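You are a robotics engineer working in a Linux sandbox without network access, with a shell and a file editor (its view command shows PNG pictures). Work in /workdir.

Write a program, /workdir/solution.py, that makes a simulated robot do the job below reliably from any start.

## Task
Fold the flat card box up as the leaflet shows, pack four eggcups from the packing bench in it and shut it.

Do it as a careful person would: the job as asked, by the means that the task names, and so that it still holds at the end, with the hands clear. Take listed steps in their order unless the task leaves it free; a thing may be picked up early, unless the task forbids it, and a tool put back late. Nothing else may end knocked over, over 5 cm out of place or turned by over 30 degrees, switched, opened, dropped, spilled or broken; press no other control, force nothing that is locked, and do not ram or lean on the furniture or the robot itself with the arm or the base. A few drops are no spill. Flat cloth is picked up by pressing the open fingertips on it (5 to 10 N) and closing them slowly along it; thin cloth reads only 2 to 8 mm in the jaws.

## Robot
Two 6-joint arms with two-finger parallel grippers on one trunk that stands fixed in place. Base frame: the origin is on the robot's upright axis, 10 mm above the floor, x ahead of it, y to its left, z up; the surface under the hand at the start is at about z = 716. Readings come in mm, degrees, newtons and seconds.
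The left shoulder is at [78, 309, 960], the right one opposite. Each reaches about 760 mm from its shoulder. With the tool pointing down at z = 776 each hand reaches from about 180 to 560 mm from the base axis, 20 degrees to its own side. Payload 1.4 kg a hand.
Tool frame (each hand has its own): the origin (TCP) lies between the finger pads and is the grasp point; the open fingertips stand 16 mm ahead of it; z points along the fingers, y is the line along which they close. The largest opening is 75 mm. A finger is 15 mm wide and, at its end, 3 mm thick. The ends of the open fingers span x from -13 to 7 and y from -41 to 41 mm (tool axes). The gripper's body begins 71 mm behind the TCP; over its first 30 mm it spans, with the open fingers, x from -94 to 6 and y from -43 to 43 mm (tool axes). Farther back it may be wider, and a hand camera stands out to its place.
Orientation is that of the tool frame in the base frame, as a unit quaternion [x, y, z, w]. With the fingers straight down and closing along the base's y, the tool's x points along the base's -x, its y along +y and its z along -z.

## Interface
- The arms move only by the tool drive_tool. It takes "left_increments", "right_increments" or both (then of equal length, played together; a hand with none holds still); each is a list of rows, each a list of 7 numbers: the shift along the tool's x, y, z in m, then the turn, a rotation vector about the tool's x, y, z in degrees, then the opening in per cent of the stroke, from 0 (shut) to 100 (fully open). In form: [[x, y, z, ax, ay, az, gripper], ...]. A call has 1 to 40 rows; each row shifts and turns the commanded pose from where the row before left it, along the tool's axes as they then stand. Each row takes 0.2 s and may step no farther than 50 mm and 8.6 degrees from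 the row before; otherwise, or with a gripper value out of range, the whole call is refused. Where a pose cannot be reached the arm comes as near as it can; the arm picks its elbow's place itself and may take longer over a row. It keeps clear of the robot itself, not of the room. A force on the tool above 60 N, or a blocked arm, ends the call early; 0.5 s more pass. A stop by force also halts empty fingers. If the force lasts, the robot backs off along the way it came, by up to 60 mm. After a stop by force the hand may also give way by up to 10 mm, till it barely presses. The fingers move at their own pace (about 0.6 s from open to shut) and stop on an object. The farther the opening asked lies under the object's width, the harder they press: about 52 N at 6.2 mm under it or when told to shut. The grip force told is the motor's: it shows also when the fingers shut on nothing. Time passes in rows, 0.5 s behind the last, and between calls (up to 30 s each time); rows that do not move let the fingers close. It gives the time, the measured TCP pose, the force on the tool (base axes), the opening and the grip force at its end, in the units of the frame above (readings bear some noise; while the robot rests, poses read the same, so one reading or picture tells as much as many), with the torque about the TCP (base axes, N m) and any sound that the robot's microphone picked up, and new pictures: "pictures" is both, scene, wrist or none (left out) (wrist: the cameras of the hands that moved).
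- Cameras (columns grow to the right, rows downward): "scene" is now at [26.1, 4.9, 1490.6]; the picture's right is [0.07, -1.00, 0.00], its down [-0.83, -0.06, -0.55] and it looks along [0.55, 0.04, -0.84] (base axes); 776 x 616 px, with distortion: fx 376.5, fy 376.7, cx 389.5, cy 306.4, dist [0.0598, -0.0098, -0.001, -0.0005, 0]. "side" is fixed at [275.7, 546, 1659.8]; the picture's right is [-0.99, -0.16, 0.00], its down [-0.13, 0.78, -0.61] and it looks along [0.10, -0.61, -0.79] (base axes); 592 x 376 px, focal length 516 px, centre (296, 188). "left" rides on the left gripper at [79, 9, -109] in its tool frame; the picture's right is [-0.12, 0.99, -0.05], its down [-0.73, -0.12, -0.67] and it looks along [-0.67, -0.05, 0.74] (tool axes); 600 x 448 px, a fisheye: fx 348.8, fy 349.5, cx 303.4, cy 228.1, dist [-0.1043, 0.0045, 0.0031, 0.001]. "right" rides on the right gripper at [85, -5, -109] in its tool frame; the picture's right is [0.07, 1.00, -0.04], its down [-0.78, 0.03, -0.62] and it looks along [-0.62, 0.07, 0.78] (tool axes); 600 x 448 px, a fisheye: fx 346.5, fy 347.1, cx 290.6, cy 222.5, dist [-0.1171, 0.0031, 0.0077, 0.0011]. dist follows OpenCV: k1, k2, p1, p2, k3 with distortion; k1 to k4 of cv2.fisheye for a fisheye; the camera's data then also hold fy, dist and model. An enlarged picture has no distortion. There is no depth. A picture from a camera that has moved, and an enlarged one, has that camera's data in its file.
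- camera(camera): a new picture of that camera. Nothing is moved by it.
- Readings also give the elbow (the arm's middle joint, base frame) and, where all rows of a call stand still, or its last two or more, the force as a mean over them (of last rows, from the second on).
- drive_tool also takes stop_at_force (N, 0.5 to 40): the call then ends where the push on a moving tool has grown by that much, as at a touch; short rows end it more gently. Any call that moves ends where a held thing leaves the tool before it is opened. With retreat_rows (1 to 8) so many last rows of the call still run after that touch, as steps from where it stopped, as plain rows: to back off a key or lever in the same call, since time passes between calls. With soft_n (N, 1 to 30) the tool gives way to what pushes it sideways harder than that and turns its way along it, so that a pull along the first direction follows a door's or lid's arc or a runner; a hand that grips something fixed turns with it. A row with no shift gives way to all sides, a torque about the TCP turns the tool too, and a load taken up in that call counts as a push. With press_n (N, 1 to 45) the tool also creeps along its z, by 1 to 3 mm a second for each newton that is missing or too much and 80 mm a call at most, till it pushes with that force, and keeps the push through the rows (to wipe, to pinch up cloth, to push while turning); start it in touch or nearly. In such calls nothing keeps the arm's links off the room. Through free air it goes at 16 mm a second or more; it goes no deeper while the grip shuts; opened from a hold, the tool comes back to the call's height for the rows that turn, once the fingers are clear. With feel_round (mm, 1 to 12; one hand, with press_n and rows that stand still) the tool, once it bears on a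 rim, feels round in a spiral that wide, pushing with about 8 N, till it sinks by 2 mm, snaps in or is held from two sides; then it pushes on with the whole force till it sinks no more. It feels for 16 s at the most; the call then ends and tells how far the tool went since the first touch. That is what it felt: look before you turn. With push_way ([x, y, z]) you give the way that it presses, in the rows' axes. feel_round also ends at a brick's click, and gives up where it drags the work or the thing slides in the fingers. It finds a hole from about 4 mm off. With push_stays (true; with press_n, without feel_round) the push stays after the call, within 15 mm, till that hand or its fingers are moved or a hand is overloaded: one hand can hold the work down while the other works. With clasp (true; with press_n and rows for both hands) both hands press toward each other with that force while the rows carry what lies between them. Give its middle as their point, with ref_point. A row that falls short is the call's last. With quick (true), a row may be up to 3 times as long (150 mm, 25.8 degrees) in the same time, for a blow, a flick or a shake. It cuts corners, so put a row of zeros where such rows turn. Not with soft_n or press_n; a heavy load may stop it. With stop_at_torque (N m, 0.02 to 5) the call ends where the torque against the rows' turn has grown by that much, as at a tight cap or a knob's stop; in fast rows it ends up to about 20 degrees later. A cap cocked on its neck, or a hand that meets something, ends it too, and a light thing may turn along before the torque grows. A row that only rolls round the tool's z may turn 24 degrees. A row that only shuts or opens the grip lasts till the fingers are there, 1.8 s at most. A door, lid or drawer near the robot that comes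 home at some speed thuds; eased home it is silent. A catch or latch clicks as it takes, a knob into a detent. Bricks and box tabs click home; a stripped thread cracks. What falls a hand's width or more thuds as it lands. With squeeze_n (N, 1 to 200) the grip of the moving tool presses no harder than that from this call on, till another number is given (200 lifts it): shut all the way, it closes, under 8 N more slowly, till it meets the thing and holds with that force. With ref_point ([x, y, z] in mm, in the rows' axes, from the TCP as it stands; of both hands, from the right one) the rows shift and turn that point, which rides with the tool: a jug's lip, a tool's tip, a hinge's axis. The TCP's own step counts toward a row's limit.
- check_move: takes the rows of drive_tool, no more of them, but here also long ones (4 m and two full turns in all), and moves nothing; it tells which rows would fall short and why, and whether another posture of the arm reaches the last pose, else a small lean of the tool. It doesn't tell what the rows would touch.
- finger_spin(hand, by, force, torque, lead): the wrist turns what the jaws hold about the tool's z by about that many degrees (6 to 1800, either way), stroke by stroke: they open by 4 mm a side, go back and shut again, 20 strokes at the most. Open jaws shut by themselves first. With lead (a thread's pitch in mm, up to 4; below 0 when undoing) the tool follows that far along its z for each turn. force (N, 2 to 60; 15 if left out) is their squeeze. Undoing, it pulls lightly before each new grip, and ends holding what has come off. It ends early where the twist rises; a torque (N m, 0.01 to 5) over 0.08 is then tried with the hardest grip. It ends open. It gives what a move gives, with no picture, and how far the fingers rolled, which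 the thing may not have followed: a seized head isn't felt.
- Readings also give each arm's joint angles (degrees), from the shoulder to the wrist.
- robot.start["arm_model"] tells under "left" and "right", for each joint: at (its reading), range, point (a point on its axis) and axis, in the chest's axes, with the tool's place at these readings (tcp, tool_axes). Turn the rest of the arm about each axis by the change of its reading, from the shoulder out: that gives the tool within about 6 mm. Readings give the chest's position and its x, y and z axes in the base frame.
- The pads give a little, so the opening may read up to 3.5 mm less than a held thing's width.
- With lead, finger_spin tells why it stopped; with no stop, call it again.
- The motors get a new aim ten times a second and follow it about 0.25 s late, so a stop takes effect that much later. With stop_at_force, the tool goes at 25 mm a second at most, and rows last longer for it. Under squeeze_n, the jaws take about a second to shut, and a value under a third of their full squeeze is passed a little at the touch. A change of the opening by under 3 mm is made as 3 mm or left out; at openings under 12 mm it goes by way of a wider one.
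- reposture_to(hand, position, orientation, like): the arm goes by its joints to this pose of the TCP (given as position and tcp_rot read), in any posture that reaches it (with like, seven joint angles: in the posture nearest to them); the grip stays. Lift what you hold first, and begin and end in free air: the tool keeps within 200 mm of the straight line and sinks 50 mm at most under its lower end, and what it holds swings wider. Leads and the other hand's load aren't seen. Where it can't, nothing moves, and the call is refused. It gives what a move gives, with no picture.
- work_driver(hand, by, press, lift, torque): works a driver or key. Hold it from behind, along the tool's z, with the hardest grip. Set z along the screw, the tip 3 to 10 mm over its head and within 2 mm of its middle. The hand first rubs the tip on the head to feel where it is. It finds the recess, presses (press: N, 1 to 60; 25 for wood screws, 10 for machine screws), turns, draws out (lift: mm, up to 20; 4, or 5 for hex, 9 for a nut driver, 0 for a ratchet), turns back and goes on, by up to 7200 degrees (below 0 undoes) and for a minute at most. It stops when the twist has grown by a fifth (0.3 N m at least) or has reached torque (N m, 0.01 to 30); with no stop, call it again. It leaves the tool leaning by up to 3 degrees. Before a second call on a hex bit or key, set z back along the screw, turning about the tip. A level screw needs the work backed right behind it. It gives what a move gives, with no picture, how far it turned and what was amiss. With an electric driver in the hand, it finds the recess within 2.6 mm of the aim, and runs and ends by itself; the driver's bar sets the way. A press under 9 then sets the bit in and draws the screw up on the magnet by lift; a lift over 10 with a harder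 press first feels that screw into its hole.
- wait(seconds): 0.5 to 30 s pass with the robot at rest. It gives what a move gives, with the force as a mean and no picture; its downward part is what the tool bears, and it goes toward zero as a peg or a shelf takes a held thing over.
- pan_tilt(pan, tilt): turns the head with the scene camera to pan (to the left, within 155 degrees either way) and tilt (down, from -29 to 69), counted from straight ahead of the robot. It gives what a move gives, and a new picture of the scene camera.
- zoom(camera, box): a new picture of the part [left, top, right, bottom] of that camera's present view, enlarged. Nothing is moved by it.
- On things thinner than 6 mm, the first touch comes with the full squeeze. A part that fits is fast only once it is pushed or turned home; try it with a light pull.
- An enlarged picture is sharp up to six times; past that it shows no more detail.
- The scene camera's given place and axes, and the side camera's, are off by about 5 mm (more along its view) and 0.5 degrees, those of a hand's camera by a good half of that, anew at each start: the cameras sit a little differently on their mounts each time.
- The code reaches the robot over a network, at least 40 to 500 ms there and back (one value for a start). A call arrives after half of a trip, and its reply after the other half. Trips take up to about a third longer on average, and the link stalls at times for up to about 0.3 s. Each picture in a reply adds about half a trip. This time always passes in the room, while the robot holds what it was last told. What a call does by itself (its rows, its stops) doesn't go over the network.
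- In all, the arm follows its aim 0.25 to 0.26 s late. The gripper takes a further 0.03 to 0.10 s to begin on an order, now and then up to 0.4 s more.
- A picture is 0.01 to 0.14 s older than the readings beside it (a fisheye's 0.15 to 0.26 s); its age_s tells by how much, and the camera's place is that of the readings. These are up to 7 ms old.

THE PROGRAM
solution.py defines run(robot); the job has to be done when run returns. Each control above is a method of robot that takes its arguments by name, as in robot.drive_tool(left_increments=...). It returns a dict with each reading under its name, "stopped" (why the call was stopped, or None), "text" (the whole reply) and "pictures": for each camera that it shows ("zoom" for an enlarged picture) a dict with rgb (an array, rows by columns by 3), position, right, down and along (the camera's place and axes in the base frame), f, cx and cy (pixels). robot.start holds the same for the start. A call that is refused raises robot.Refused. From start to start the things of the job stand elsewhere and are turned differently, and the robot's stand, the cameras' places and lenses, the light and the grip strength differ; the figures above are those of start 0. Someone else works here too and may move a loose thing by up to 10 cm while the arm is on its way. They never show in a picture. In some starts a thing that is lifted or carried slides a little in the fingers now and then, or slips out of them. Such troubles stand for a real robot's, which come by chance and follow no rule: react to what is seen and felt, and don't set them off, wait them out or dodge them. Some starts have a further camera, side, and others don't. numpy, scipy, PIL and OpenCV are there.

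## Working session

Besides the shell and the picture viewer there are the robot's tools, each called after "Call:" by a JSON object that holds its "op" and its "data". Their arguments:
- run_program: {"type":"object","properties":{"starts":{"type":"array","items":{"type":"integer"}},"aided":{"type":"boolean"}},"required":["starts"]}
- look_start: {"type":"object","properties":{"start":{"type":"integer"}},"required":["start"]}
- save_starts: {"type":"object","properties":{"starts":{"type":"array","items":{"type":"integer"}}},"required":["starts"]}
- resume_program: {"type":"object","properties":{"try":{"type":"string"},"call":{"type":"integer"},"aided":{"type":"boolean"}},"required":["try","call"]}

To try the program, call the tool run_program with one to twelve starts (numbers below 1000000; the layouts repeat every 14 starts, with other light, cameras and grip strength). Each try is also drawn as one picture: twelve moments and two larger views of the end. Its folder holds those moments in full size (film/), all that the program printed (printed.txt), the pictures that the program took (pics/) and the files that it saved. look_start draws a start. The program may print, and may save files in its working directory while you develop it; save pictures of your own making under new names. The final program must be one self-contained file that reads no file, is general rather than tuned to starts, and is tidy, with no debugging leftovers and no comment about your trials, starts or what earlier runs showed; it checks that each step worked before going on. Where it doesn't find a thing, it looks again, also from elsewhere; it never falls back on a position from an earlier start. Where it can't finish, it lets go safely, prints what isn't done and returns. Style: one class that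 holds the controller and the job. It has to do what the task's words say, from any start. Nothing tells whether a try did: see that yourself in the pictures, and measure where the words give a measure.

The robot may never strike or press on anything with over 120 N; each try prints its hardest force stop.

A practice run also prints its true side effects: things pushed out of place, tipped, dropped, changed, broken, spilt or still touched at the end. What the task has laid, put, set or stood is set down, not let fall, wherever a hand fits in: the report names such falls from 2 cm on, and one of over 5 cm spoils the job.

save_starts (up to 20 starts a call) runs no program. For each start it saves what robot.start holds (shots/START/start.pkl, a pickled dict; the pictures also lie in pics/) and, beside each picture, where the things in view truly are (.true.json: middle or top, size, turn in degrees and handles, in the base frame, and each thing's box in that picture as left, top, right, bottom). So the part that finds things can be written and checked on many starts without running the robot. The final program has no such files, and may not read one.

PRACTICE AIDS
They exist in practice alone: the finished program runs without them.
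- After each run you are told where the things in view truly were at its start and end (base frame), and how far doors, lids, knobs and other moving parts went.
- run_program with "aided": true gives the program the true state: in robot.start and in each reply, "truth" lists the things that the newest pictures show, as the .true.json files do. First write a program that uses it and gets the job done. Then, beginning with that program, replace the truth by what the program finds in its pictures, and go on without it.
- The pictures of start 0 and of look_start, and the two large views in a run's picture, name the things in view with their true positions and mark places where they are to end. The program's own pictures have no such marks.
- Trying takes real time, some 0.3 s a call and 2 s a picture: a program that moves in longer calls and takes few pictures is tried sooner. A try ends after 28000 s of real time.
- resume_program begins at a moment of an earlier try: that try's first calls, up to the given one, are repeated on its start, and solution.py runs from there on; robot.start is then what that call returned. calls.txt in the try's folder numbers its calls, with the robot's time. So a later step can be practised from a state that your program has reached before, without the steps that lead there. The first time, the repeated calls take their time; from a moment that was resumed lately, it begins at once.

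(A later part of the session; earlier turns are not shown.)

```bash
cd /workdir; for d in runs/114_*; do echo "== $d"; grep -E 'PRINT|GAVE|False|LOST' $d/log.txt | cut -c1-220; grep 'checkpoint fold_front' $d/log.txt | cut -c1-260; done
```

```text
== runs/114_start172
== checkpoint fold_front call 435 t 1142.7 T[384 -3 718 1 t0] front=89.4 rim=88.3 inner=90.9 flap=22.0? FS=89.2 FFE=89.6 FBE=82.3 FW=22.3? NS=89.2 NFE=89.6 NBE=83.2 NW=24.3?
== runs/114_start201
PRINT While folding the near front ear: a move was cut short: left hand out of reach, approached as far as the arm can @ ['<lambda>', 'tuck', 'visit', 'swing', 'play', 'play']
PRINT While folding the near front ear: a move was cut short: left hand out of reach, approached as far as the arm can @ ['<lambda>', 'tuck', 'visit', 'swing', 'play', 'play']
PRINT While folding the near front ear: a move was cut short: left hand out of reach, approached as far as the arm can @ ['<lambda>', 'tuck', 'visit', 'swing', 'play', 'play']
PRINT While folding the near front ear: a move was cut short: left hand out of reach, approached as far as the arm can @ ['<lambda>', 'tuck', 'visit', 'swing', 'play', 'play']
PRINT While trying to tuck the ears in: the near front ear does not stay folded @ ['tuck_ears', 'fold']
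PRINT While folding the near front ear: a move was cut short: left hand out of reach, approached as far as the arm can @ ['<lambda>', 'tuck', 'visit', 'swing', 'play', 'play']
PRINT While folding the near front ear: a move was cut short: left hand out of reach, approached as far as the arm can @ ['<lambda>', 'tuck', 'visit', 'swing', 'play', 'play']
PRINT While folding the near front ear: a move was cut short: left hand out of reach, approached as far as the arm can @ ['<lambda>', 'tuck', 'visit', 'swing', 'play', 'play']
PRINT While folding the near front ear: a move was cut short: left hand out of reach, approached as far as the arm can @ ['<lambda>', 'tuck', 'visit', 'swing', 'play', 'play']
PRINT While trying to tuck the ears in: the near front ear does not stay folded @ ['tuck_ears', 'fold']
PRINT While folding the near front ear: a move was cut short: left hand out of reach, approached as far as the arm can @ ['<lambda>', 'tuck', 'visit', 'swing', 'play', 'play']
PRINT While folding the near front ear: a move was cut short: left hand out of reach, approached as far as the arm can @ ['<lambda>', 'tuck', 'visit', 'swing', 'play', 'play']
PRINT While folding the near front ear: a move was cut short: left hand out of reach, approached as far as the arm can @ ['<lambda>', 'tuck', 'visit', 'swing', 'play', 'play']
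PRINT While folding the near front ear: a move was cut short: left hand out of reach, approached as far as the arm can @ ['<lambda>', 'tuck', 'visit', 'swing', 'play', 'play']
PRINT While trying to tuck the ears in: the near front ear does not stay folded @ ['tuck_ears', 'fold']
== checkpoint fold_front call 667 t 1763.9 T[368 -10 717 -1 t0] front=89.4 rim=87.0 inner=92.2 flap=22.0? FS=89.2 FFE=89.6 FBE=85.3 FW=22.2? NS=89.3 NFE=89.6 NBE=84.6 NW=22.8?
== runs/114_start214
== checkpoint fold_front call 475 t 1258.3 T[383 -21 718 -4 t0] front=89.4 rim=88.4 inner=90.8 flap=24.4? FS=89.3 FFE=89.6 FBE=85.1 FW=24.6? NS=89.3 NFE=89.6 NBE=86.1 NW=24.9?
== runs/114_start217
521 LOOK s0/333 [398.9 -13.7  -3.9] err [13.9 -1.7  0.1] LOST
== checkpoint fold_front call 458 t 1305.2 T[388 -19 732 -3 t0] front=89.4 rim=88.6 inner=90.6 flap=22.8? FS=89.6 FFE=89.6 FBE=83.7 FW=23.6? NS=89.6 NFE=89.6 NBE=85.5 NW=23.2?
== runs/114_start228
506 LOOK s0/338 [400.5  -9.4  -0.3] err [ 6.5 -4.4 -1.3] LOST
== checkpoint fold_front call 443 t 1179.3 T[393 -4 718 0 t0] front=89.4 rim=85.7 inner=93.5 flap=21.7? FS=89.1 FFE=89.6 FBE=84.3 FW=21.4? NS=89.1 NFE=89.6 NBE=86.4 NW=23.0?
== runs/114_start229
== checkpoint fold_front call 453 t 1134.2 T[381 -18 717 -3 t0] front=89.5 rim=85.2 inner=94.0 flap=22.2? FS=89.1 FFE=89.6 FBE=92.9 FW=21.7? NS=89.1 NFE=89.6 NBE=86.2 NW=21.9?
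== runs/114_start230
41 carry [509. -30.] [598. 258.] False
498 LOOK s0/352 [391.  -11.7  -2.7] err [ 5.   3.3 -0.7] LOST
== checkpoint fold_front call 434 t 1093.8 T[387 -16 720 -2 t0] front=89.5 rim=84.1 inner=95.1 flap=20.7? FS=89.1 FFE=89.6 FBE=83.7 FW=20.9? NS=89.1 NFE=89.6 NBE=85.6 NW=21.6?
== runs/114_start231
511 LOOK s0/348 [400.7  -6.   -1.2] err [ 6.7 -3.  -1.2] LOST
== checkpoint fold_front call 448 t 1157.3 T[394 -4 732 0 t0] front=89.4 rim=87.7 inner=91.4 flap=23.2? FS=89.2 FFE=89.6 FBE=84.3 FW=21.7? NS=89.2 NFE=89.6 NBE=85.1 NW=22.4?
== runs/114_start232
== checkpoint fold_front call 455 t 1168.6 T[396 0 728 -1 t0] front=89.4 rim=85.3 inner=93.8 flap=25.8? FS=89.1 FFE=89.6 FBE=84.5 FW=21.6? NS=89.1 NFE=89.6 NBE=85.6 NW=25.8?
== runs/114_start233
535 LOOK s0/324 [414.7  -2.   -1.1] err [12.7  4.  -1.1] LOST
556 LOOK s0/348 [414.7  -3.4  -0.7] err [12.7  1.6 -0.7] LOST
== checkpoint fold_front call 491 t 1351.3 T[401 -6 733 -1 t0] front=89.4 rim=87.1 inner=92.0 flap=21.5? FS=89.2 FFE=89.6 FBE=82.9 FW=22.2? NS=89.2 NFE=89.6 NBE=84.6 NW=21.7?
== runs/114_start234
567 LOOK s0/334 [403.6  -0.1  -1.3] err [-6.4  2.9 -0.3] LOST
== checkpoint fold_front call 504 t 1338.9 T[410 -6 729 -1 t0] front=89.6 rim=78.6 inner=100.4 flap=24.9? FS=88.8 FFE=89.6 FBE=83.1 FW=21.3? NS=88.8 NFE=89.6 NBE=85.4 NW=24.4?
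== runs/114_start237
== checkpoint fold_front call 453 t 1121.7 T[390 -14 732 -1 t0] front=89.4 rim=87.2 inner=92.0 flap=20.2? FS=89.2 FFE=89.6 FBE=85.4 FW=20.6? NS=89.2 NFE=89.6 NBE=86.9 NW=20.7?
```

```bash
cd /workdir; ls; wc -l src/*
```

```text
a1.py
a10.py
a11.py
a12.py
a13.py
a14.py
a15.py
a16.py
a17.py
a18.py
a19.py
a2.py
a3.py
a30.py
a31.py
a32.py
a4.py
a5.py
a6.py
a7.py
a8.py
a9.py
build.sh
cal4.npy
core.py
dev.py
dry.py
e1.py
e10.py
e11.py
e2.py
e3.py
e4.py
e5.py
e5_pack.py
e6.py
e7.py
e8.py
e9.py
ed.py
ends.sh
feas.py
fin.py
final.py
flat.py
g1.py
geo.py
la.py
lg.sh
lib0.py
lint.py
log.txt
mk.sh
mont.py
o1.py
o2.py
opt.py
pics
pr.py
pr2.py
pr3.py
py
runs
shots
show.sh
solution.py
src
start0
sum.sh
t11.sh
t9.sh
tmp
tr.sh
v1.py
v2.py
v3.py
v4.py
v5.py
v6.py
  213 src/a_base.py
  141 src/b_kin.py
  107 src/c_move.py
  316 src/d_see.py
  592 src/e_act.py
  363 src/f_job.py
 1732 total
```

```bash
cd /workdir; grep -n -E 'checkpoint' runs/114_start201/log.txt | cut -c1-200; n=$(grep -n 'checkpoint raise_sides\|checkpoint fold_sides' runs/114_start201/log.txt | head -1 | cut -d: -f1); grep -n 'near front ear' runs/114_start201/log.txt | head -1
```

```text
25:== checkpoint get_ready call 81 t 172.3 T[358 -174 717 32 t0] 
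43:== checkpoint fetch_blank call 127 t 307.1 T[365 -19 717 2 t0] FS=51.3?
48:== checkpoint gauge_arms call 179 t 392.2 T[365 -19 717 2 t0] FS=51.3
97:== checkpoint break_creases call 291 t 686.4 T[368 -19 717 4 t0] inner=19.1? flap=22.1 FS=50.8 FW=22.2 NS=22.7 NW=22.7
120:== checkpoint raise_sides call 361 t 894.9 T[364 -14 717 2 t0] inner=19.1 flap=22.1? FS=88.3 FFE=-27.6 FBE=-29.3 FW=22.2? NS=94.3 NFE=-39.9 NBE=-39.9 NW=22.8?
206:== checkpoint tuck_ears call 627 t 1651.4 T[368 -10 717 0 t0] inner=19.0 flap=22.0? FS=89.9 FFE=85.4 FBE=85.3 FW=22.2? NS=89.5 NFE=85.7 NBE=84.6 NW=22.8?
229:== checkpoint fold_front call 667 t 1763.9 T[368 -10 717 -1 t0] front=89.4 rim=87.0 inner=92.2 flap=22.0? FS=89.2 FFE=89.6 FBE=85.3 FW=22.2? NS=89.3 NFE=89.6 NBE=84.6 NW=22.8?
237:== checkpoint fold_back call 686 t 1824.4 T[368 -10 717 -1 t0] front=89.4 rim=87.0 inner=92.2 back=5.1 flap=24.7? FS=89.2 FFE=89.6 FBE=85.5 FW=22.2? NS=89.3 NFE=89.6 NBE=84.8 NW=22.8?
257:== checkpoint fold_lid call 746 t 1997.3 T[368 -10 729 -1 t8] front=89.4? rim=86.9? inner=92.3 back=8.3 flap=61.7 FS=89.2 FFE=89.6? FBE=85.3 FW=95.3 NS=89.3 NFE=89.6? NBE=84.6 NW=95.0
259:== checkpoint lift_lid call 749 t 2007.6 T[368 -9 717 -1 t0] front=89.4? rim=86.9? inner=92.3? back=9.5? flap=61.7 FS=89.2? FFE=89.6? FBE=85.3? FW=95.3? NS=89.3? NFE=89.6? NBE=84.6? NW=95.0
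285:== checkpoint pack call 807 t 2142.8 T[368 -9 717 -1 t0] front=89.4? rim=86.9? inner=92.3? back=9.5? flap=61.7 FS=89.2? FFE=89.6? FBE=85.3? FW=95.3? NS=89.3? NFE=89.6? NBE=84.6? NW=95.0
305:== checkpoint shut call 829 t 2211.7 T[368 -5 717 -1 t0] front=89.4? rim=86.8? inner=92.3? back=88.2? lid=94.2? flap=85.6? FS=89.2? FFE=89.6? FBE=89.5? FW=94.8? NS=89.6? NFE=89.6? NBE=89.5? NW=94.
138:PRINT While folding the near front ear: a move was cut short: left hand out of reach, approached as far as the arm can @ ['<lambda>', 'tuck', 'visit', 'swing', 'play', 'play']
```

```bash
cd /workdir; cat src/c_move.py; cat src/b_kin.py
```

```text
    # ------------------------------------------------------------------ motion

    def play(self, tracks, **options):
        """Drives the hands along steps of (joint angles, opening, force), leading friction and load by the aim."""
        for hand, other in OTHER.items():
            if other not in tracks and self.force[other][2] < -10:      # a hand that holds braces against the other
                tracks = {**tracks, other: [(self.goal[other], self.grip[other],
                                             np.r_[-0.85 * force[:2], self.force[other][2:]])
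                                            for _, _, force in tracks[hand]]}
        rows = [(i, row) for i, step in enumerate(zip(*tracks.values())) for row in self.rows(dict(zip(tracks, step)))]
        for first in range(0, len(rows), 40):
            self.call("drive_tool", **options,
                      **{hand + "_increments": [row[hand] for _, row in rows[first:first + 40]] for hand in tracks})
            trouble = self.reply["stopped"] or next((key for key in self.reply if "out of reach" in key), None)
            if trouble:
                for hand in sorted(tracks, key=lambda hand: -self.force[hand][2]):
                    self.settle(hand)
                if "held thing" not in trouble:
                    raise RuntimeError(f"a move was cut short: {trouble}")
                done = rows[min(first + int(re.search(r"\d+", trouble)[0]), len(rows)) - 1][0]
                return self.play({hand: track[done + 1:] or track[-1:] for hand, track in tracks.items()}, **options)

    def settle(self, hand):
        """Tells a hand to be where it is, so that it bears no load and its aim is known."""
        self.aim[hand], self.goal[hand], self.force[hand] = self.read_pose(hand), self.joints(hand), FREE
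        with suppress(self.robot.Refused):
            self.call("reposture_to", hand=hand, position=self.reply[hand + "_position"],
                      orientation=self.reply[hand + "_tcp_rot"], like=self.reply[hand + "_joint angles"])

    def rows(self, step):
        """The robot's rows that take the hands on to a step."""
        moves = {}
        for hand, (q, grip, force) in step.items():
            self.lead[hand] = np.clip(self.lead[hand] + 12 * (q - self.goal[hand]), -1, 1)
            self.goal[hand], self.grip[hand], self.force[hand] = q, grip, force
            told = q + self.slack_slopes(hand, q) @ self.slack[hand][0] + self.give(hand, q, force)
            told = np.clip(told, *(self.model[hand]["range"] + (3, -3)).T)
            (start, was), self.aim[hand] = self.aim[hand], self.chain(hand, told)[:2]
            moves[hand] = (was.T @ (self.aim[hand][0] - start), turn_vector(was.T @ self.aim[hand][1]))
        parts = 1 + int(np.max(np.linalg.norm(list(moves.values()), axis=2) / (49, 8.5)))
        return [{hand: np.r_[shift @ turn(spin * i / parts) / parts / 1000, spin / parts,
                             100 * self.grip[hand] / STROKE].tolist() for hand, (shift, spin) in moves.items()}
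                for i in range(parts)]

    def give(self, hand, q, force):
        """How far the joints' aims must lie beyond them for the hand to exert a force."""
        levers = self.levers(hand, q)
        give = levers @ force / STIFFNESS
        give /= max(1, np.abs(give).max() / GIVE[0], np.linalg.norm(np.radians(give) @ levers[:, :3]) / GIVE[1])
        return give * (1 + FLEX * STIFFNESS)

    def call(self, control, **arguments):
        reply = getattr(self.robot, control)(**arguments)
        self.clicks += "".join(re.findall(r"heard.*", reply["text"])).count("click")
        if "left_position" in reply:
            self.reply = reply
        return reply

    def move(self, ways, pace=20.0, **options):
        """Takes the hands through their lists of ways in straight lines, in step, by pace mm a row."""
        tracks = {hand: [] for hand in ways}
        last = {hand: Way(*self.tip(hand, self.goal[hand]), self.grip[hand], self.force[hand]) for hand in ways}
        for k in range(max(len(w) for w in ways.values())):
            ahead = {hand: w[min(k, len(w) - 1)] for hand, w in ways.items()}
            spins = {hand: turn_vector(last[hand].axes.T @ way.axes) for hand, way in ahead.items()}
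            parts = 1 + int(max(max(np.linalg.norm(way.point - last[hand].point) / pace,
                                    np.linalg.norm(spins[hand]) / min(7.0, pace)) for hand, way in ahead.items()))
            for hand, way in ahead.items():
                old, q = last[hand], tracks[hand][-1][0] if tracks[hand] else self.goal[hand]
                way = way._replace(grip=old.grip if way.grip is None else way.grip)
                for t in np.arange(1, parts + 1) / parts:
                    q, miss = self.solve(hand, old.point + t * (way.point - old.point),
                                         old.axes @ turn(t * spins[hand]), q)
                    if miss > 3:
                        raise RuntimeError(f"the {hand} hand cannot reach {way.point.round()}")
                    tracks[hand].append((q, way.grip, old.force + t * (way.force - old.force)))
                last[hand] = way
        self.play(tracks, **options)

    def swing(self, hand, way):
        """Takes a hand through free air by its joints, without letting it dip."""
        start, (end, miss) = self.goal[hand], self.solve(hand, way.point, way.axes)
        if miss > 3:
            raise RuntimeError(f"the {hand} hand cannot reach {way.point.round()}")
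        path = np.linspace(start, end, 3 + int(np.abs((end - start) / [4, 4, 5, 6, 6, 7]).max()))
        poses = [self.tip(hand, q) for q in path]
        heights = np.array([point[2] - self.hang(axes) for point, axes in poses])
        lifts = np.maximum(np.linspace(heights[0], heights[-1], len(path)) - heights, 0)
        self.play({hand: [(self.solve(hand, point + lift * EZ, axes, q)[0],
                           self.grip[hand] if way.grip is None else way.grip, FREE)
                          for q, (point, axes), lift in zip(path, poses, lifts)][1:]})
        self.gauge_slack(hand)

    def slack_slopes(self, hand, q):
        """How the joints' shortfall in free air grows with their friction, their sag and the aim's offset."""
        _, _, points, pivots, _ = self.chain(hand, q)
        twists = np.vstack([np.radians(np.cross(pivots, (400, 0, 760) - points)).T, pivots.T])
        return np.hstack([np.diag(self.lead[hand]), np.eye(6), np.linalg.inv(twists)])

    def gauge_slack(self, hand):
        """Learns from the shortfall that a move through free air has left."""
        q, (slack, doubt) = self.goal[hand], self.slack[hand]
        slopes, scatter = self.slack_slopes(hand, q), np.linalg.inv(self.levers(hand, q).T) * np.repeat((30, 0.15), 3)
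        gain = doubt @ slopes.T @ np.linalg.inv(slopes @ doubt @ slopes.T + scatter @ scatter.T + 0.02 * np.eye(6))
        self.slack[hand] = (slack + gain @ (self.strain(hand) - slopes @ slack),
                            doubt - gain @ slopes @ doubt + SLACK[1] / 400)

    # ------------------------------------------------------------------ kinematics

    def chain(self, hand, q, flaws=None):
        """TCP and tool axes, then each joint's point and axis and each link's turn, at joint angles q."""
        m = self.model[hand]
        axes, shift, points, pivots, links = np.eye(3), np.zeros(3), [], [], []
        for i, (point, axis) in enumerate(zip(m["point"], m["axis"])):
            points.append(axes @ point + shift)
            pivots.append(axes @ axis)
            links.append(axes)
            step = turn(axis * (q[i] - m["at"][i]))
            if flaws is not None:
                shift = shift + axes @ flaws[i, :3]
                step = turn(flaws[i, 3:]) @ step
            shift, axes = shift + axes @ (point - step @ point), axes @ step
        return axes @ m["tcp"] + shift, axes @ m["axes"], np.array(points), np.array(pivots), links

    def weight_torques(self, hand, q):
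        """Roughly what the arm's own weight loads its three pitch joints with, in N m."""
        _, axes, points, pivots, _ = self.chain(hand, q)
        centres = np.array([points[1] + points[2], points[2] + points[3], points[3] + points[5],
                            2 * points[5] + 40 * axes[:, 2]]) / 2
        weights, outward = np.array([14.0, 10.0, 8.0, 7.0]), skew(pivots[1]) @ EZ
        return np.array([weights[j:] @ ((centres[j:] - points[j + 1]) @ outward) for j in range(3)]) / 1000

    def true_pose(self, hand, q):
        """Where the TCP truly is at readings q, by the estimate of the arm's errors."""
        errors = self.state[ARM[hand]]
        bent = q + errors[:6]
        bent[1:4] += errors[6:9] * self.weight_torques(hand, q)
        return self.chain(hand, bent, errors[9:].reshape(6, 6))[:2]

    def error_slopes(self, hand, q, point):
        """How a point that rides on the tool shifts and turns with each of the arm's errors (6 by 45)."""
        _, _, points, pivots, links = self.chain(hand, q)
        joints = np.vstack([np.radians(np.cross(pivots, point - points)).T, pivots.T])
        blocks = [joints, joints[:, 1:4] * self.weight_torques(hand, q)]
        for origin, link in zip(points, links):
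            blocks.append(np.block([[link, -np.radians(skew(point - origin)) @ link], [np.zeros((3, 3)), link]]))
        return np.hstack(blocks)

    def solve(self, hand, point, axes, q=None, pose=None):
        """The joint angles that put the fingertips at point, with these axes as near as may be, and the miss."""
        m = self.model[hand]
        low, high = (m["range"] + (0 if pose else (4, -4))).T
        if q is None:
            way = bearing(point - m["point"][0])
            roll = (way - bearing(np.cross(axes[:, 1], EZ) - axes[:, 0]) + 180) % 360 - 180
            q = np.array([way * m["axis"][0, 2], 45, 90, 40, 90, np.clip(roll, -110, 110) * m["axis"][0, 2]])
        for _ in range(25):
            tcp, now = (pose or self.true_pose)(hand, q)[:2]
            tip = tcp + now @ TIP
            miss = np.r_[point - tip, 30 * np.radians(turn_vector(axes @ now.T))]
            if np.linalg.norm(miss) < 0.02:
                break
            _, _, points, pivots, _ = self.chain(hand, q)
            slopes = np.vstack([np.cross(pivots, tip - points).T, 30 * pivots.T])
            for _ in range(3):
                step = np.degrees(np.linalg.solve(slopes.T @ slopes + np.eye(6), slopes.T @ miss))
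                stuck = np.where(step < 0, q <= low, q >= high) & (step != 0)
                if not stuck.any():
                    break
                slopes[:, stuck] = 0
            last, q = q, np.clip(q + step / max(1, np.abs(step).max() / 25), low, high)
            if np.abs(q - last).max() < 0.003:
                break
        return q, float(np.linalg.norm(miss))

    def read_pose(self, hand):
        return np.array(self.reply[hand + "_position"]), Rotation.from_quat(self.reply[hand + "_tcp_rot"]).as_matrix()

    def joints(self, hand):
        """The joints' readings, made finer by the reading of the tool's pose."""
        tcp, axes = self.read_pose(hand)
        rough = np.array(self.reply[hand + "_joint angles"])[JOINTS]
        return self.solve(hand, tcp + axes @ TIP, axes, rough, self.chain)[0]

    def posture(self, hand):
        """The joint angles without what the load has added to their readings."""
        return self.joints(hand) - FLEX * STIFFNESS * self.strain(hand)

    def tip(self, hand, q=None):
        """Where the fingertips truly are, and the tool's axes."""
        tcp, axes = self.true_pose(hand, self.posture(hand) if q is None else q)
        return tcp + axes @ TIP, axes

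    def levers(self, hand, q):
        tcp, axes, points, pivots, _ = self.chain(hand, q)
        return np.hstack([np.cross(pivots, tcp + axes @ TIP - points), pivots])

    def strain(self, hand):
        """How far each joint is behind what it was told."""
        q, (tcp, axes) = self.joints(hand), self.aim[hand]
        return self.solve(hand, tcp + axes @ TIP, axes, q, self.chain)[0] - q

    def felt(self, hand):
        """The force that the fingertips exert, from how far the soft joints have given way."""
        q, force = self.joints(hand), self.force[hand]
        give = self.levers(hand, q) / STIFFNESS[:, None]
        more = self.strain(hand) - self.slack_slopes(hand, q) @ self.slack[hand][0] - give @ force
        return force[:3] + np.linalg.lstsq(give[:, :3] / LAG[:, None], more / LAG, rcond=None)[0]

    @staticmethod
    def tool_balls(grip):
        """Balls (x, y, z, radius) that cover a hand in its tool frame: 24 for the gripper, then camera and wrist."""
        finger = [(0, 1, 10, 6), (-3, 2, -2, 8), (-3, 5, -18, 10), (-22, 5, -18, 10), (-6, 10, -36, 13),
                  (-34, 8, -36, 13), (-8, 12, -58, 16), (-44, 12, -58, 16), (-80, 12, -60, 16)]
        return np.array([(x, s * (y + grip / 2), z, r) for s in (1, -1) for x, y, z, r in finger]
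                        + [(x, y, -82, 24) for x in (-10, -44, -78) for y in (-27, 27)]
                        + [(87, 0, -120, 24), (50, 0, -122, 12), (25, 0, -122, 12), (0, 0, -122, 12),
                           (-44, 0, -110, 34), (-44, 0, -145, 34), (-44, 0, -178, 34)], float)

    def hang(self, axes):
        """How far the lowest part of a hand with these axes hangs below the middle of its fingertips."""
        balls = self.tool_balls(STROKE)
        return (balls[:, 3] - (balls[:, :3] - TIP) @ axes[2]).max()

    def balls(self, hand, q, grip, pose=None):
        """Balls that cover the hand and then the arm."""
        tcp, axes, points, pivots, _ = self.chain(hand, q)
        tcp, axes = pose or (tcp, axes)
        tool = self.tool_balls(grip)
        tool[:, :3] = tcp + tool[:, :3] @ axes.T
        neck = tcp + axes @ [-44, 0, -206]
        ahead = pivots[4] * np.sign(pivots[4] @ (points[4] - neck))
        above = np.cross(unit(points[3] - points[2]), pivots[2])
        arm = [(*neck + 30 * ahead, 36), (*neck + 65 * ahead, 40), (*(points[3] + points[4]) / 2, 36)]
        arm += [(*points[3] + t * (points[2] + 60 * above - points[3]), 43) for t in np.linspace(0, 1, 8)]
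        arm += [(*points[2] + t * (points[1] - points[2]), 48) for t in np.linspace(0, 1, 7)]
        return np.vstack([tool, arm])

    @staticmethod
    def gap(first, second):
        return (np.linalg.norm(first[:, None, :3] - second[:, :3], axis=2) - first[:, None, 3] - second[:, 3]).min()

    @staticmethod
    def trunk_gap(balls):
        """How far the hand keeps from the plate that carries the arms."""
        x, _, z, r = balls[:34].T
        return (np.hypot(np.maximum(x - 155, 0), np.maximum(z - 850, 0)) - r).min()
```

```bash
cd /workdir; sed -n 118,206p runs/114_start201/log.txt | cut -c1-230
```

```text
    . 355 off u 19.0 v 15 z 32.7 Fu 0.0 Fv -0.1 Fz -0.7 g 49.9 0 T[364 -14 717 2 t0] inner=19.1 flap=22.1? FS=88.4 FFE=-27.7 FBE=-29.3 FW=22.2? NS=94.3 NFE=-39.9 NBE=-39.9 NW=22.8?
361 LOOK s213/250 r113/163 [360.7  -7.9   2.3] err [-2.9  6.5  0.6] NS=96(94) NFE=-40(-40) NBE=-39(-40) 
== checkpoint raise_sides call 361 t 894.9 T[364 -14 717 2 t0] inner=19.1 flap=22.1? FS=88.3 FFE=-27.6 FBE=-29.3 FW=22.2? NS=94.3 NFE=-39.9 NBE=-39.9 NW=22.8?
365 LOOK s253/299 [360.9  -8.4   2.3] err [-3.1  6.6  0.3] 
369 LOOK s220/260 [360.5  -8.4   2.3] err [-3.1  6.2  0.6] 
    . 372 30 u -13.2 v -45 z 7.0 Fu -0.4 Fv 0.4 Fz -0.2 g 0.0 33 T[364 -15 717 2 t0] inner=19.1? flap=22.1? FS=88.0 FFE=-27.4 FBE=23.4 FW=22.2 NS=94.2 NFE=-39.9 NBE=-39.9? NW=22.8?
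    . 374 top u -13.2 v 14 z 19.8 Fu -0.1 Fv 1.6 Fz -1.4 g 17.3 0 T[364 -15 717 2 t0] inner=19.1 flap=22.1? FS=90.1 FFE=-27.4 FBE=147.5 FW=22.2 NS=94.2 NFE=-39.9 NBE=-39.9? NW=22.8?
    . 375 off u -31.1 v -31 z 20.6 Fu 0.6 Fv 0.5 Fz -0.3 g 55.2 0 T[363 -15 717 2 t0] inner=19.1 flap=22.1? FS=88.8 FFE=-27.4 FBE=85.5 FW=22.2 NS=94.2 NFE=-39.9 NBE=-39.9? NW=22.8?
381 LOOK s219/261 r107/143 [360.7  -8.4   2.3] err [-2.7  6.2  0.6] FS=88(89) FBE=85(86) 
    . 384 30 u -15.1 v 44 z 9.4 Fu 0.1 Fv 1.6 Fz 3.4 g 0.0 45 T[363 -15 717 2 t0] inner=19.0? flap=22.1? FS=88.8 FFE=-27.4 FBE=85.5? FW=22.2? NS=93.9 NFE=-39.9 NBE=19.0 NW=22.8
    . 386 top u -13.8 v -13 z 16.6 Fu -0.1 Fv -1.7 Fz -0.9 g 17.3 0 T[363 -15 717 2 t0] inner=19.0 flap=22.1? FS=88.8 FFE=-27.4 FBE=85.5 FW=22.2? NS=88.8 NFE=-39.9 NBE=146.3 NW=22.8?
    . 387 off u -31.7 v 31 z 20.0 Fu 0.0 Fv -0.0 Fz -0.1 g 55.2 0 T[363 -15 717 2 t0] inner=19.0 flap=22.1? FS=88.8 FFE=-27.4 FBE=85.5? FW=22.2? NS=85.5 NFE=-39.9 NBE=84.8 NW=22.8
393 LOOK s230/279 r65/88 [360.6  -8.1   2.3] err [-2.8  6.3  0.6] NS=87(86) NBE=84(85) 
397 LOOK s266/317 [360.4  -8.4   2.3] err [-2.6  6.6  0.3] 
401 LOOK s183/227 [360.5  -8.4   2.3] err [-2.7  6.2  0.4] 
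    . 404 30 u -15.8 v 46 z 8.1 Fu -0.2 Fv -0.8 Fz -0.8 g 0.0 32 T[363 -15 717 2 t0] inner=19.0 flap=22.1? FS=88.9 FFE=24.0 FBE=85.5 FW=22.2? NS=85.5 NFE=-39.8 NBE=84.8 NW=22.8?
    . 406 top u -14.2 v -14 z 20.4 Fu 0.0 Fv -1.9 Fz -1.3 g 17.0 1 T[363 -15 717 2 t0] inner=19.0 flap=22.1? FS=90.4 FFE=147.5 FBE=85.5 FW=22.2? NS=85.5 NFE=-39.8 NBE=84.8 NW=22.8?
    . 407 off u -36.1 v 33 z 18.3 Fu -0.1 Fv -0.5 Fz -0.7 g 54.5 0 T[363 -15 717 2 t0] inner=19.0 flap=22.1? FS=89.9 FFE=85.6 FBE=85.5 FW=22.2? NS=85.5 NFE=-39.8 NBE=84.8 NW=22.8?
413 LOOK s181/228 l109/121 [361.3  -8.2   2.3] err [-1.9  6.4  0.4] FS=90(90) FFE=88(86) 
   >> 414 left hand out of reach, approached as far as the arm can: row 26 (row 26: the arm would meet the robot's body; short by 16.0 mm and 4.0 degrees)
PRINT While folding the near front ear: a move was cut short: left hand out of reach, approached as far as the arm can @ ['<lambda>', 'tuck', 'visit', 'swing', 'play', 'play']
423 LOOK s264/318 l113/132 [359.9  -8.3   2.3] err [-2.5  6.3  0.6] NS=86(86) NFE=-40(-40) 
425 LOOK s264/318 [359.9  -8.3   2.4] err [-2.1  6.7  0.4] 
429 LOOK s180/227 [360.   -8.2   2.4] err [-2.4  6.4  0.7] 
   >> 430 left hand out of reach, approached as far as the arm can: row 26 (row 26: the arm would meet the robot's body; short by 17.0 mm and 4.0 degrees)
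PRINT While folding the near front ear: a move was cut short: left hand out of reach, approached as far as the arm can @ ['<lambda>', 'tuck', 'visit', 'swing', 'play', 'play']
439 LOOK s264/318 l103/134 [359.3  -8.1   2.4] err [-2.5  6.3  0.5] NS=87(86) NFE=-40(-40) 
441 LOOK s264/318 [359.3  -8.    2.4] err [-2.7  6.   0.4] 
445 LOOK s177/228 [359.3  -7.8   2.4] err [-2.5  6.6  0.5] 
   >> 446 left hand out of reach, approached as far as the arm can: row 27 (row 27: the arm would meet the robot's body; short by 14.0 mm and 4.0 degrees)
PRINT While folding the near front ear: a move was cut short: left hand out of reach, approached as far as the arm can @ ['<lambda>', 'tuck', 'visit', 'swing', 'play', 'play']
455 LOOK s271/318 l105/133 [359.1  -7.7   2.4] err [-2.7  6.3  0.4] NS=87(86) NFE=-40(-40) 
457 LOOK s268/318 [359.1  -7.6   2.4] err [-2.9  6.4  0.4] 
461 LOOK s177/227 [359.1  -7.6   2.4] err [-2.7  6.4  0.4] 
   >> 462 left hand out of reach, approached as far as the arm can: row 27 (row 27: the arm would meet the robot's body; short by 14.0 mm and 4.0 degrees)
PRINT While folding the near front ear: a move was cut short: left hand out of reach, approached as far as the arm can @ ['<lambda>', 'tuck', 'visit', 'swing', 'play', 'play']
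471 LOOK s267/318 l106/133 [358.9  -7.9   2.4] err [-2.7  6.3  0.6] NS=87(86) NFE=-40(-40) 
PRINT While trying to tuck the ears in: the near front ear does not stay folded @ ['tuck_ears', 'fold']
473 LOOK s269/318 [358.9  -7.8   2.4] err [-3.1  6.2  0.4] 
477 LOOK s178/228 [359.1  -7.8   2.5] err [-2.5  6.4  0.6] 
   >> 478 left hand out of reach, approached as far as the arm can: row 27 (row 27: the arm would meet the robot's body; short by 15.0 mm and 4.0 degrees)
PRINT While folding the near front ear: a move was cut short: left hand out of reach, approached as far as the arm can @ ['<lambda>', 'tuck', 'visit', 'swing', 'play', 'play']
487 LOOK s263/318 l105/133 [358.3  -7.4   2.4] err [-2.5  6.2  0.6] NS=86(86) NFE=-40(-40) 
489 LOOK s264/318 [358.3  -7.3   2.5] err [-2.7  6.7  0.5] 
493 LOOK s178/228 [358.3  -7.4   2.5] err [-2.5  6.2  0.6] 
   >> 494 left hand out of reach, approached as far as the arm can: row 28 (row 28: the arm would meet the robot's body; short by 13.0 mm and 4.0 degrees)
PRINT While folding the near front ear: a move was cut short: left hand out of reach, approached as far as the arm can @ ['<lambda>', 'tuck', 'visit', 'swing', 'play', 'play']
503 LOOK s267/318 l105/133 [358.   -7.6   2.5] err [-2.8  6.2  0.5] NS=87(86) NFE=-40(-40) 
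505 LOOK s267/318 [358.   -7.5   2.5] err [-3.   6.5  0.5] 
509 LOOK s181/228 [358.1  -7.4   2.5] err [-2.7  6.4  0.4] 
   >> 510 left hand out of reach, approached as far as the arm can: row 28 (row 28: the arm would meet the robot's body; short by 17.0 mm and 4.0 degrees)
PRINT While folding the near front ear: a move was cut short: left hand out of reach, approached as far as the arm can @ ['<lambda>', 'tuck', 'visit', 'swing', 'play', 'play']
519 LOOK s262/318 l105/133 [357.5  -7.4   2.5] err [-2.7  6.4  0.5] NS=86(86) NFE=-41(-40) 
521 LOOK s260/318 [357.4  -7.3   2.5] err [-2.6  6.7  0.5] 
525 LOOK s175/228 [357.5  -7.3   2.5] err [-2.7  6.5  0.5] 
   >> 526 left hand out of reach, approached as far as the arm can: row 28 (row 28: the arm would meet the robot's body; short by 17.0 mm and 5.0 degrees)
PRINT While folding the near front ear: a move was cut short: left hand out of reach, approached as far as the arm can @ ['<lambda>', 'tuck', 'visit', 'swing', 'play', 'play']
535 LOOK s264/318 l106/133 [357.   -7.2   2.6] err [-2.8  6.2  0.7] NS=87(86) NFE=-40(-40) 
PRINT While trying to tuck the ears in: the near front ear does not stay folded @ ['tuck_ears', 'fold']
537 LOOK s265/318 [357.   -7.2   2.6] err [-3.   5.8  0.6] 
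541 LOOK s175/228 [356.9  -7.1   2.6] err [-2.9  6.3  0.7] 
   >> 542 left hand out of reach, approached as far as the arm can: row 28 (row 28: the arm would meet the robot's body; short by 17.0 mm and 5.0 degrees)
PRINT While folding the near front ear: a move was cut short: left hand out of reach, approached as far as the arm can @ ['<lambda>', 'tuck', 'visit', 'swing', 'play', 'play']
551 LOOK s263/318 l108/132 [356.5  -6.9   2.6] err [-2.7  6.3  0.6] NS=87(86) NFE=-40(-40) 
553 LOOK s262/318 [356.5  -6.8   2.7] err [-2.5  6.2  0.7] 
557 LOOK s179/228 [356.6  -6.8   2.6] err [-2.6  6.4  0.6] 
   >> 558 left hand out of reach, approached as far as the arm can: row 28 (row 28: the arm would meet the robot's body; short by 18.0 mm and 5.0 degrees)
PRINT While folding the near front ear: a move was cut short: left hand out of reach, approached as far as the arm can @ ['<lambda>', 'tuck', 'visit', 'swing', 'play', 'play']
567 LOOK s255/318 l114/137 [355.9  -6.7   2.7] err [-2.5  6.5  0.5] NS=87(86) NFE=-40(-40) 
569 LOOK s257/318 [355.8  -6.7   2.7] err [-2.2  6.3  0.7] 
573 LOOK s176/228 [356.1  -6.7   2.7] err [-2.3  6.5  0.5] 
   >> 574 left hand out of reach, approached as far as the arm can: row 28 (row 28: the arm would meet the robot's body; short by 20.0 mm and 5.0 degrees)
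PRINT While folding the near front ear: a move was cut short: left hand out of reach, approached as far as the arm can @ ['<lambda>', 'tuck', 'visit', 'swing', 'play', 'play']
583 LOOK s261/318 l113/138 [355.7  -6.7   2.7] err [-2.7  6.1  0.5] NS=87(86) NFE=-41(-40) 
585 LOOK s263/318 [355.6  -6.6   2.7] err [-2.4  6.4  0.7] 
589 LOOK s181/228 [355.6  -6.6   2.7] err [-2.8  6.2  0.5] 
   >> 590 left hand out of reach, approached as far as the arm can: row 28 (row 28: the arm would meet the robot's body; short by 20.0 mm and 5.0 degrees)
PRINT While folding the near front ear: a move was cut short: left hand out of reach, approached as far as the arm can @ ['<lambda>', 'tuck', 'visit', 'swing', 'play', 'play']
599 LOOK s262/318 l111/135 [355.   -6.1   2.7] err [-2.4  6.1  0.5] NS=87(86) NFE=-40(-40) 
PRINT While trying to tuck the ears in: the near front ear does not stay folded @ ['tuck_ears', 'fold']
599 drag [370.  -5.   0.]
609 LOOK s260/316 [365.8  -4.    0.3] err [-2.2  6.   0.3] 
611 LOOK s262/316 [365.9  -4.    0.3] err [-2.1  6.   0.3] 
615 LOOK s183/227 [365.7  -3.9   0.3] err [-2.7  6.5  0.7] 
    . 618 30 u -17.3 v -45 z 10.7 Fu -0.4 Fv 1.3 Fz -1.3 g 0.0 46 T[368 -10 717 0 t0] inner=19.0 flap=22.0? FS=89.9 FFE=85.4 FBE=85.3 FW=22.2? NS=89.9 NFE=23.3 NBE=84.7 NW=22.8?
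    . 620 top u -15.0 v 13 z 18.2 Fu -0.5 Fv 3.3 Fz -3.8 g 17.0 0 T[368 -10 717 0 t0] inner=19.0 flap=22.0? FS=89.9 FFE=85.4 FBE=85.3 FW=22.2? NS=91.5 NFE=147.8 NBE=84.6 NW=22.8?
    . 621 off u -33.2 v -31 z 19.1 Fu 0.3 Fv -0.4 Fz 0.2 g 55.0 0 T[368 -10 717 0 t0] inner=19.0 flap=22.0? FS=89.9 FFE=85.4 FBE=85.3 FW=22.2? NS=89.5 NFE=85.7 NBE=84.6 NW=22.8?
627 LOOK s176/238 l97/127 [365.8  -4.    0.3] err [-2.6  6.4  0.7] NS=91(90) NFE=88(86) 
== checkpoint tuck_ears call 627 t 1651.4 T[368 -10 717 0 t0] inner=19.0 flap=22.0? FS=89.9 FFE=85.4 FBE=85.3 FW=22.2? NS=89.5 NFE=85.7 NBE=84.6 NW=22.8?
```

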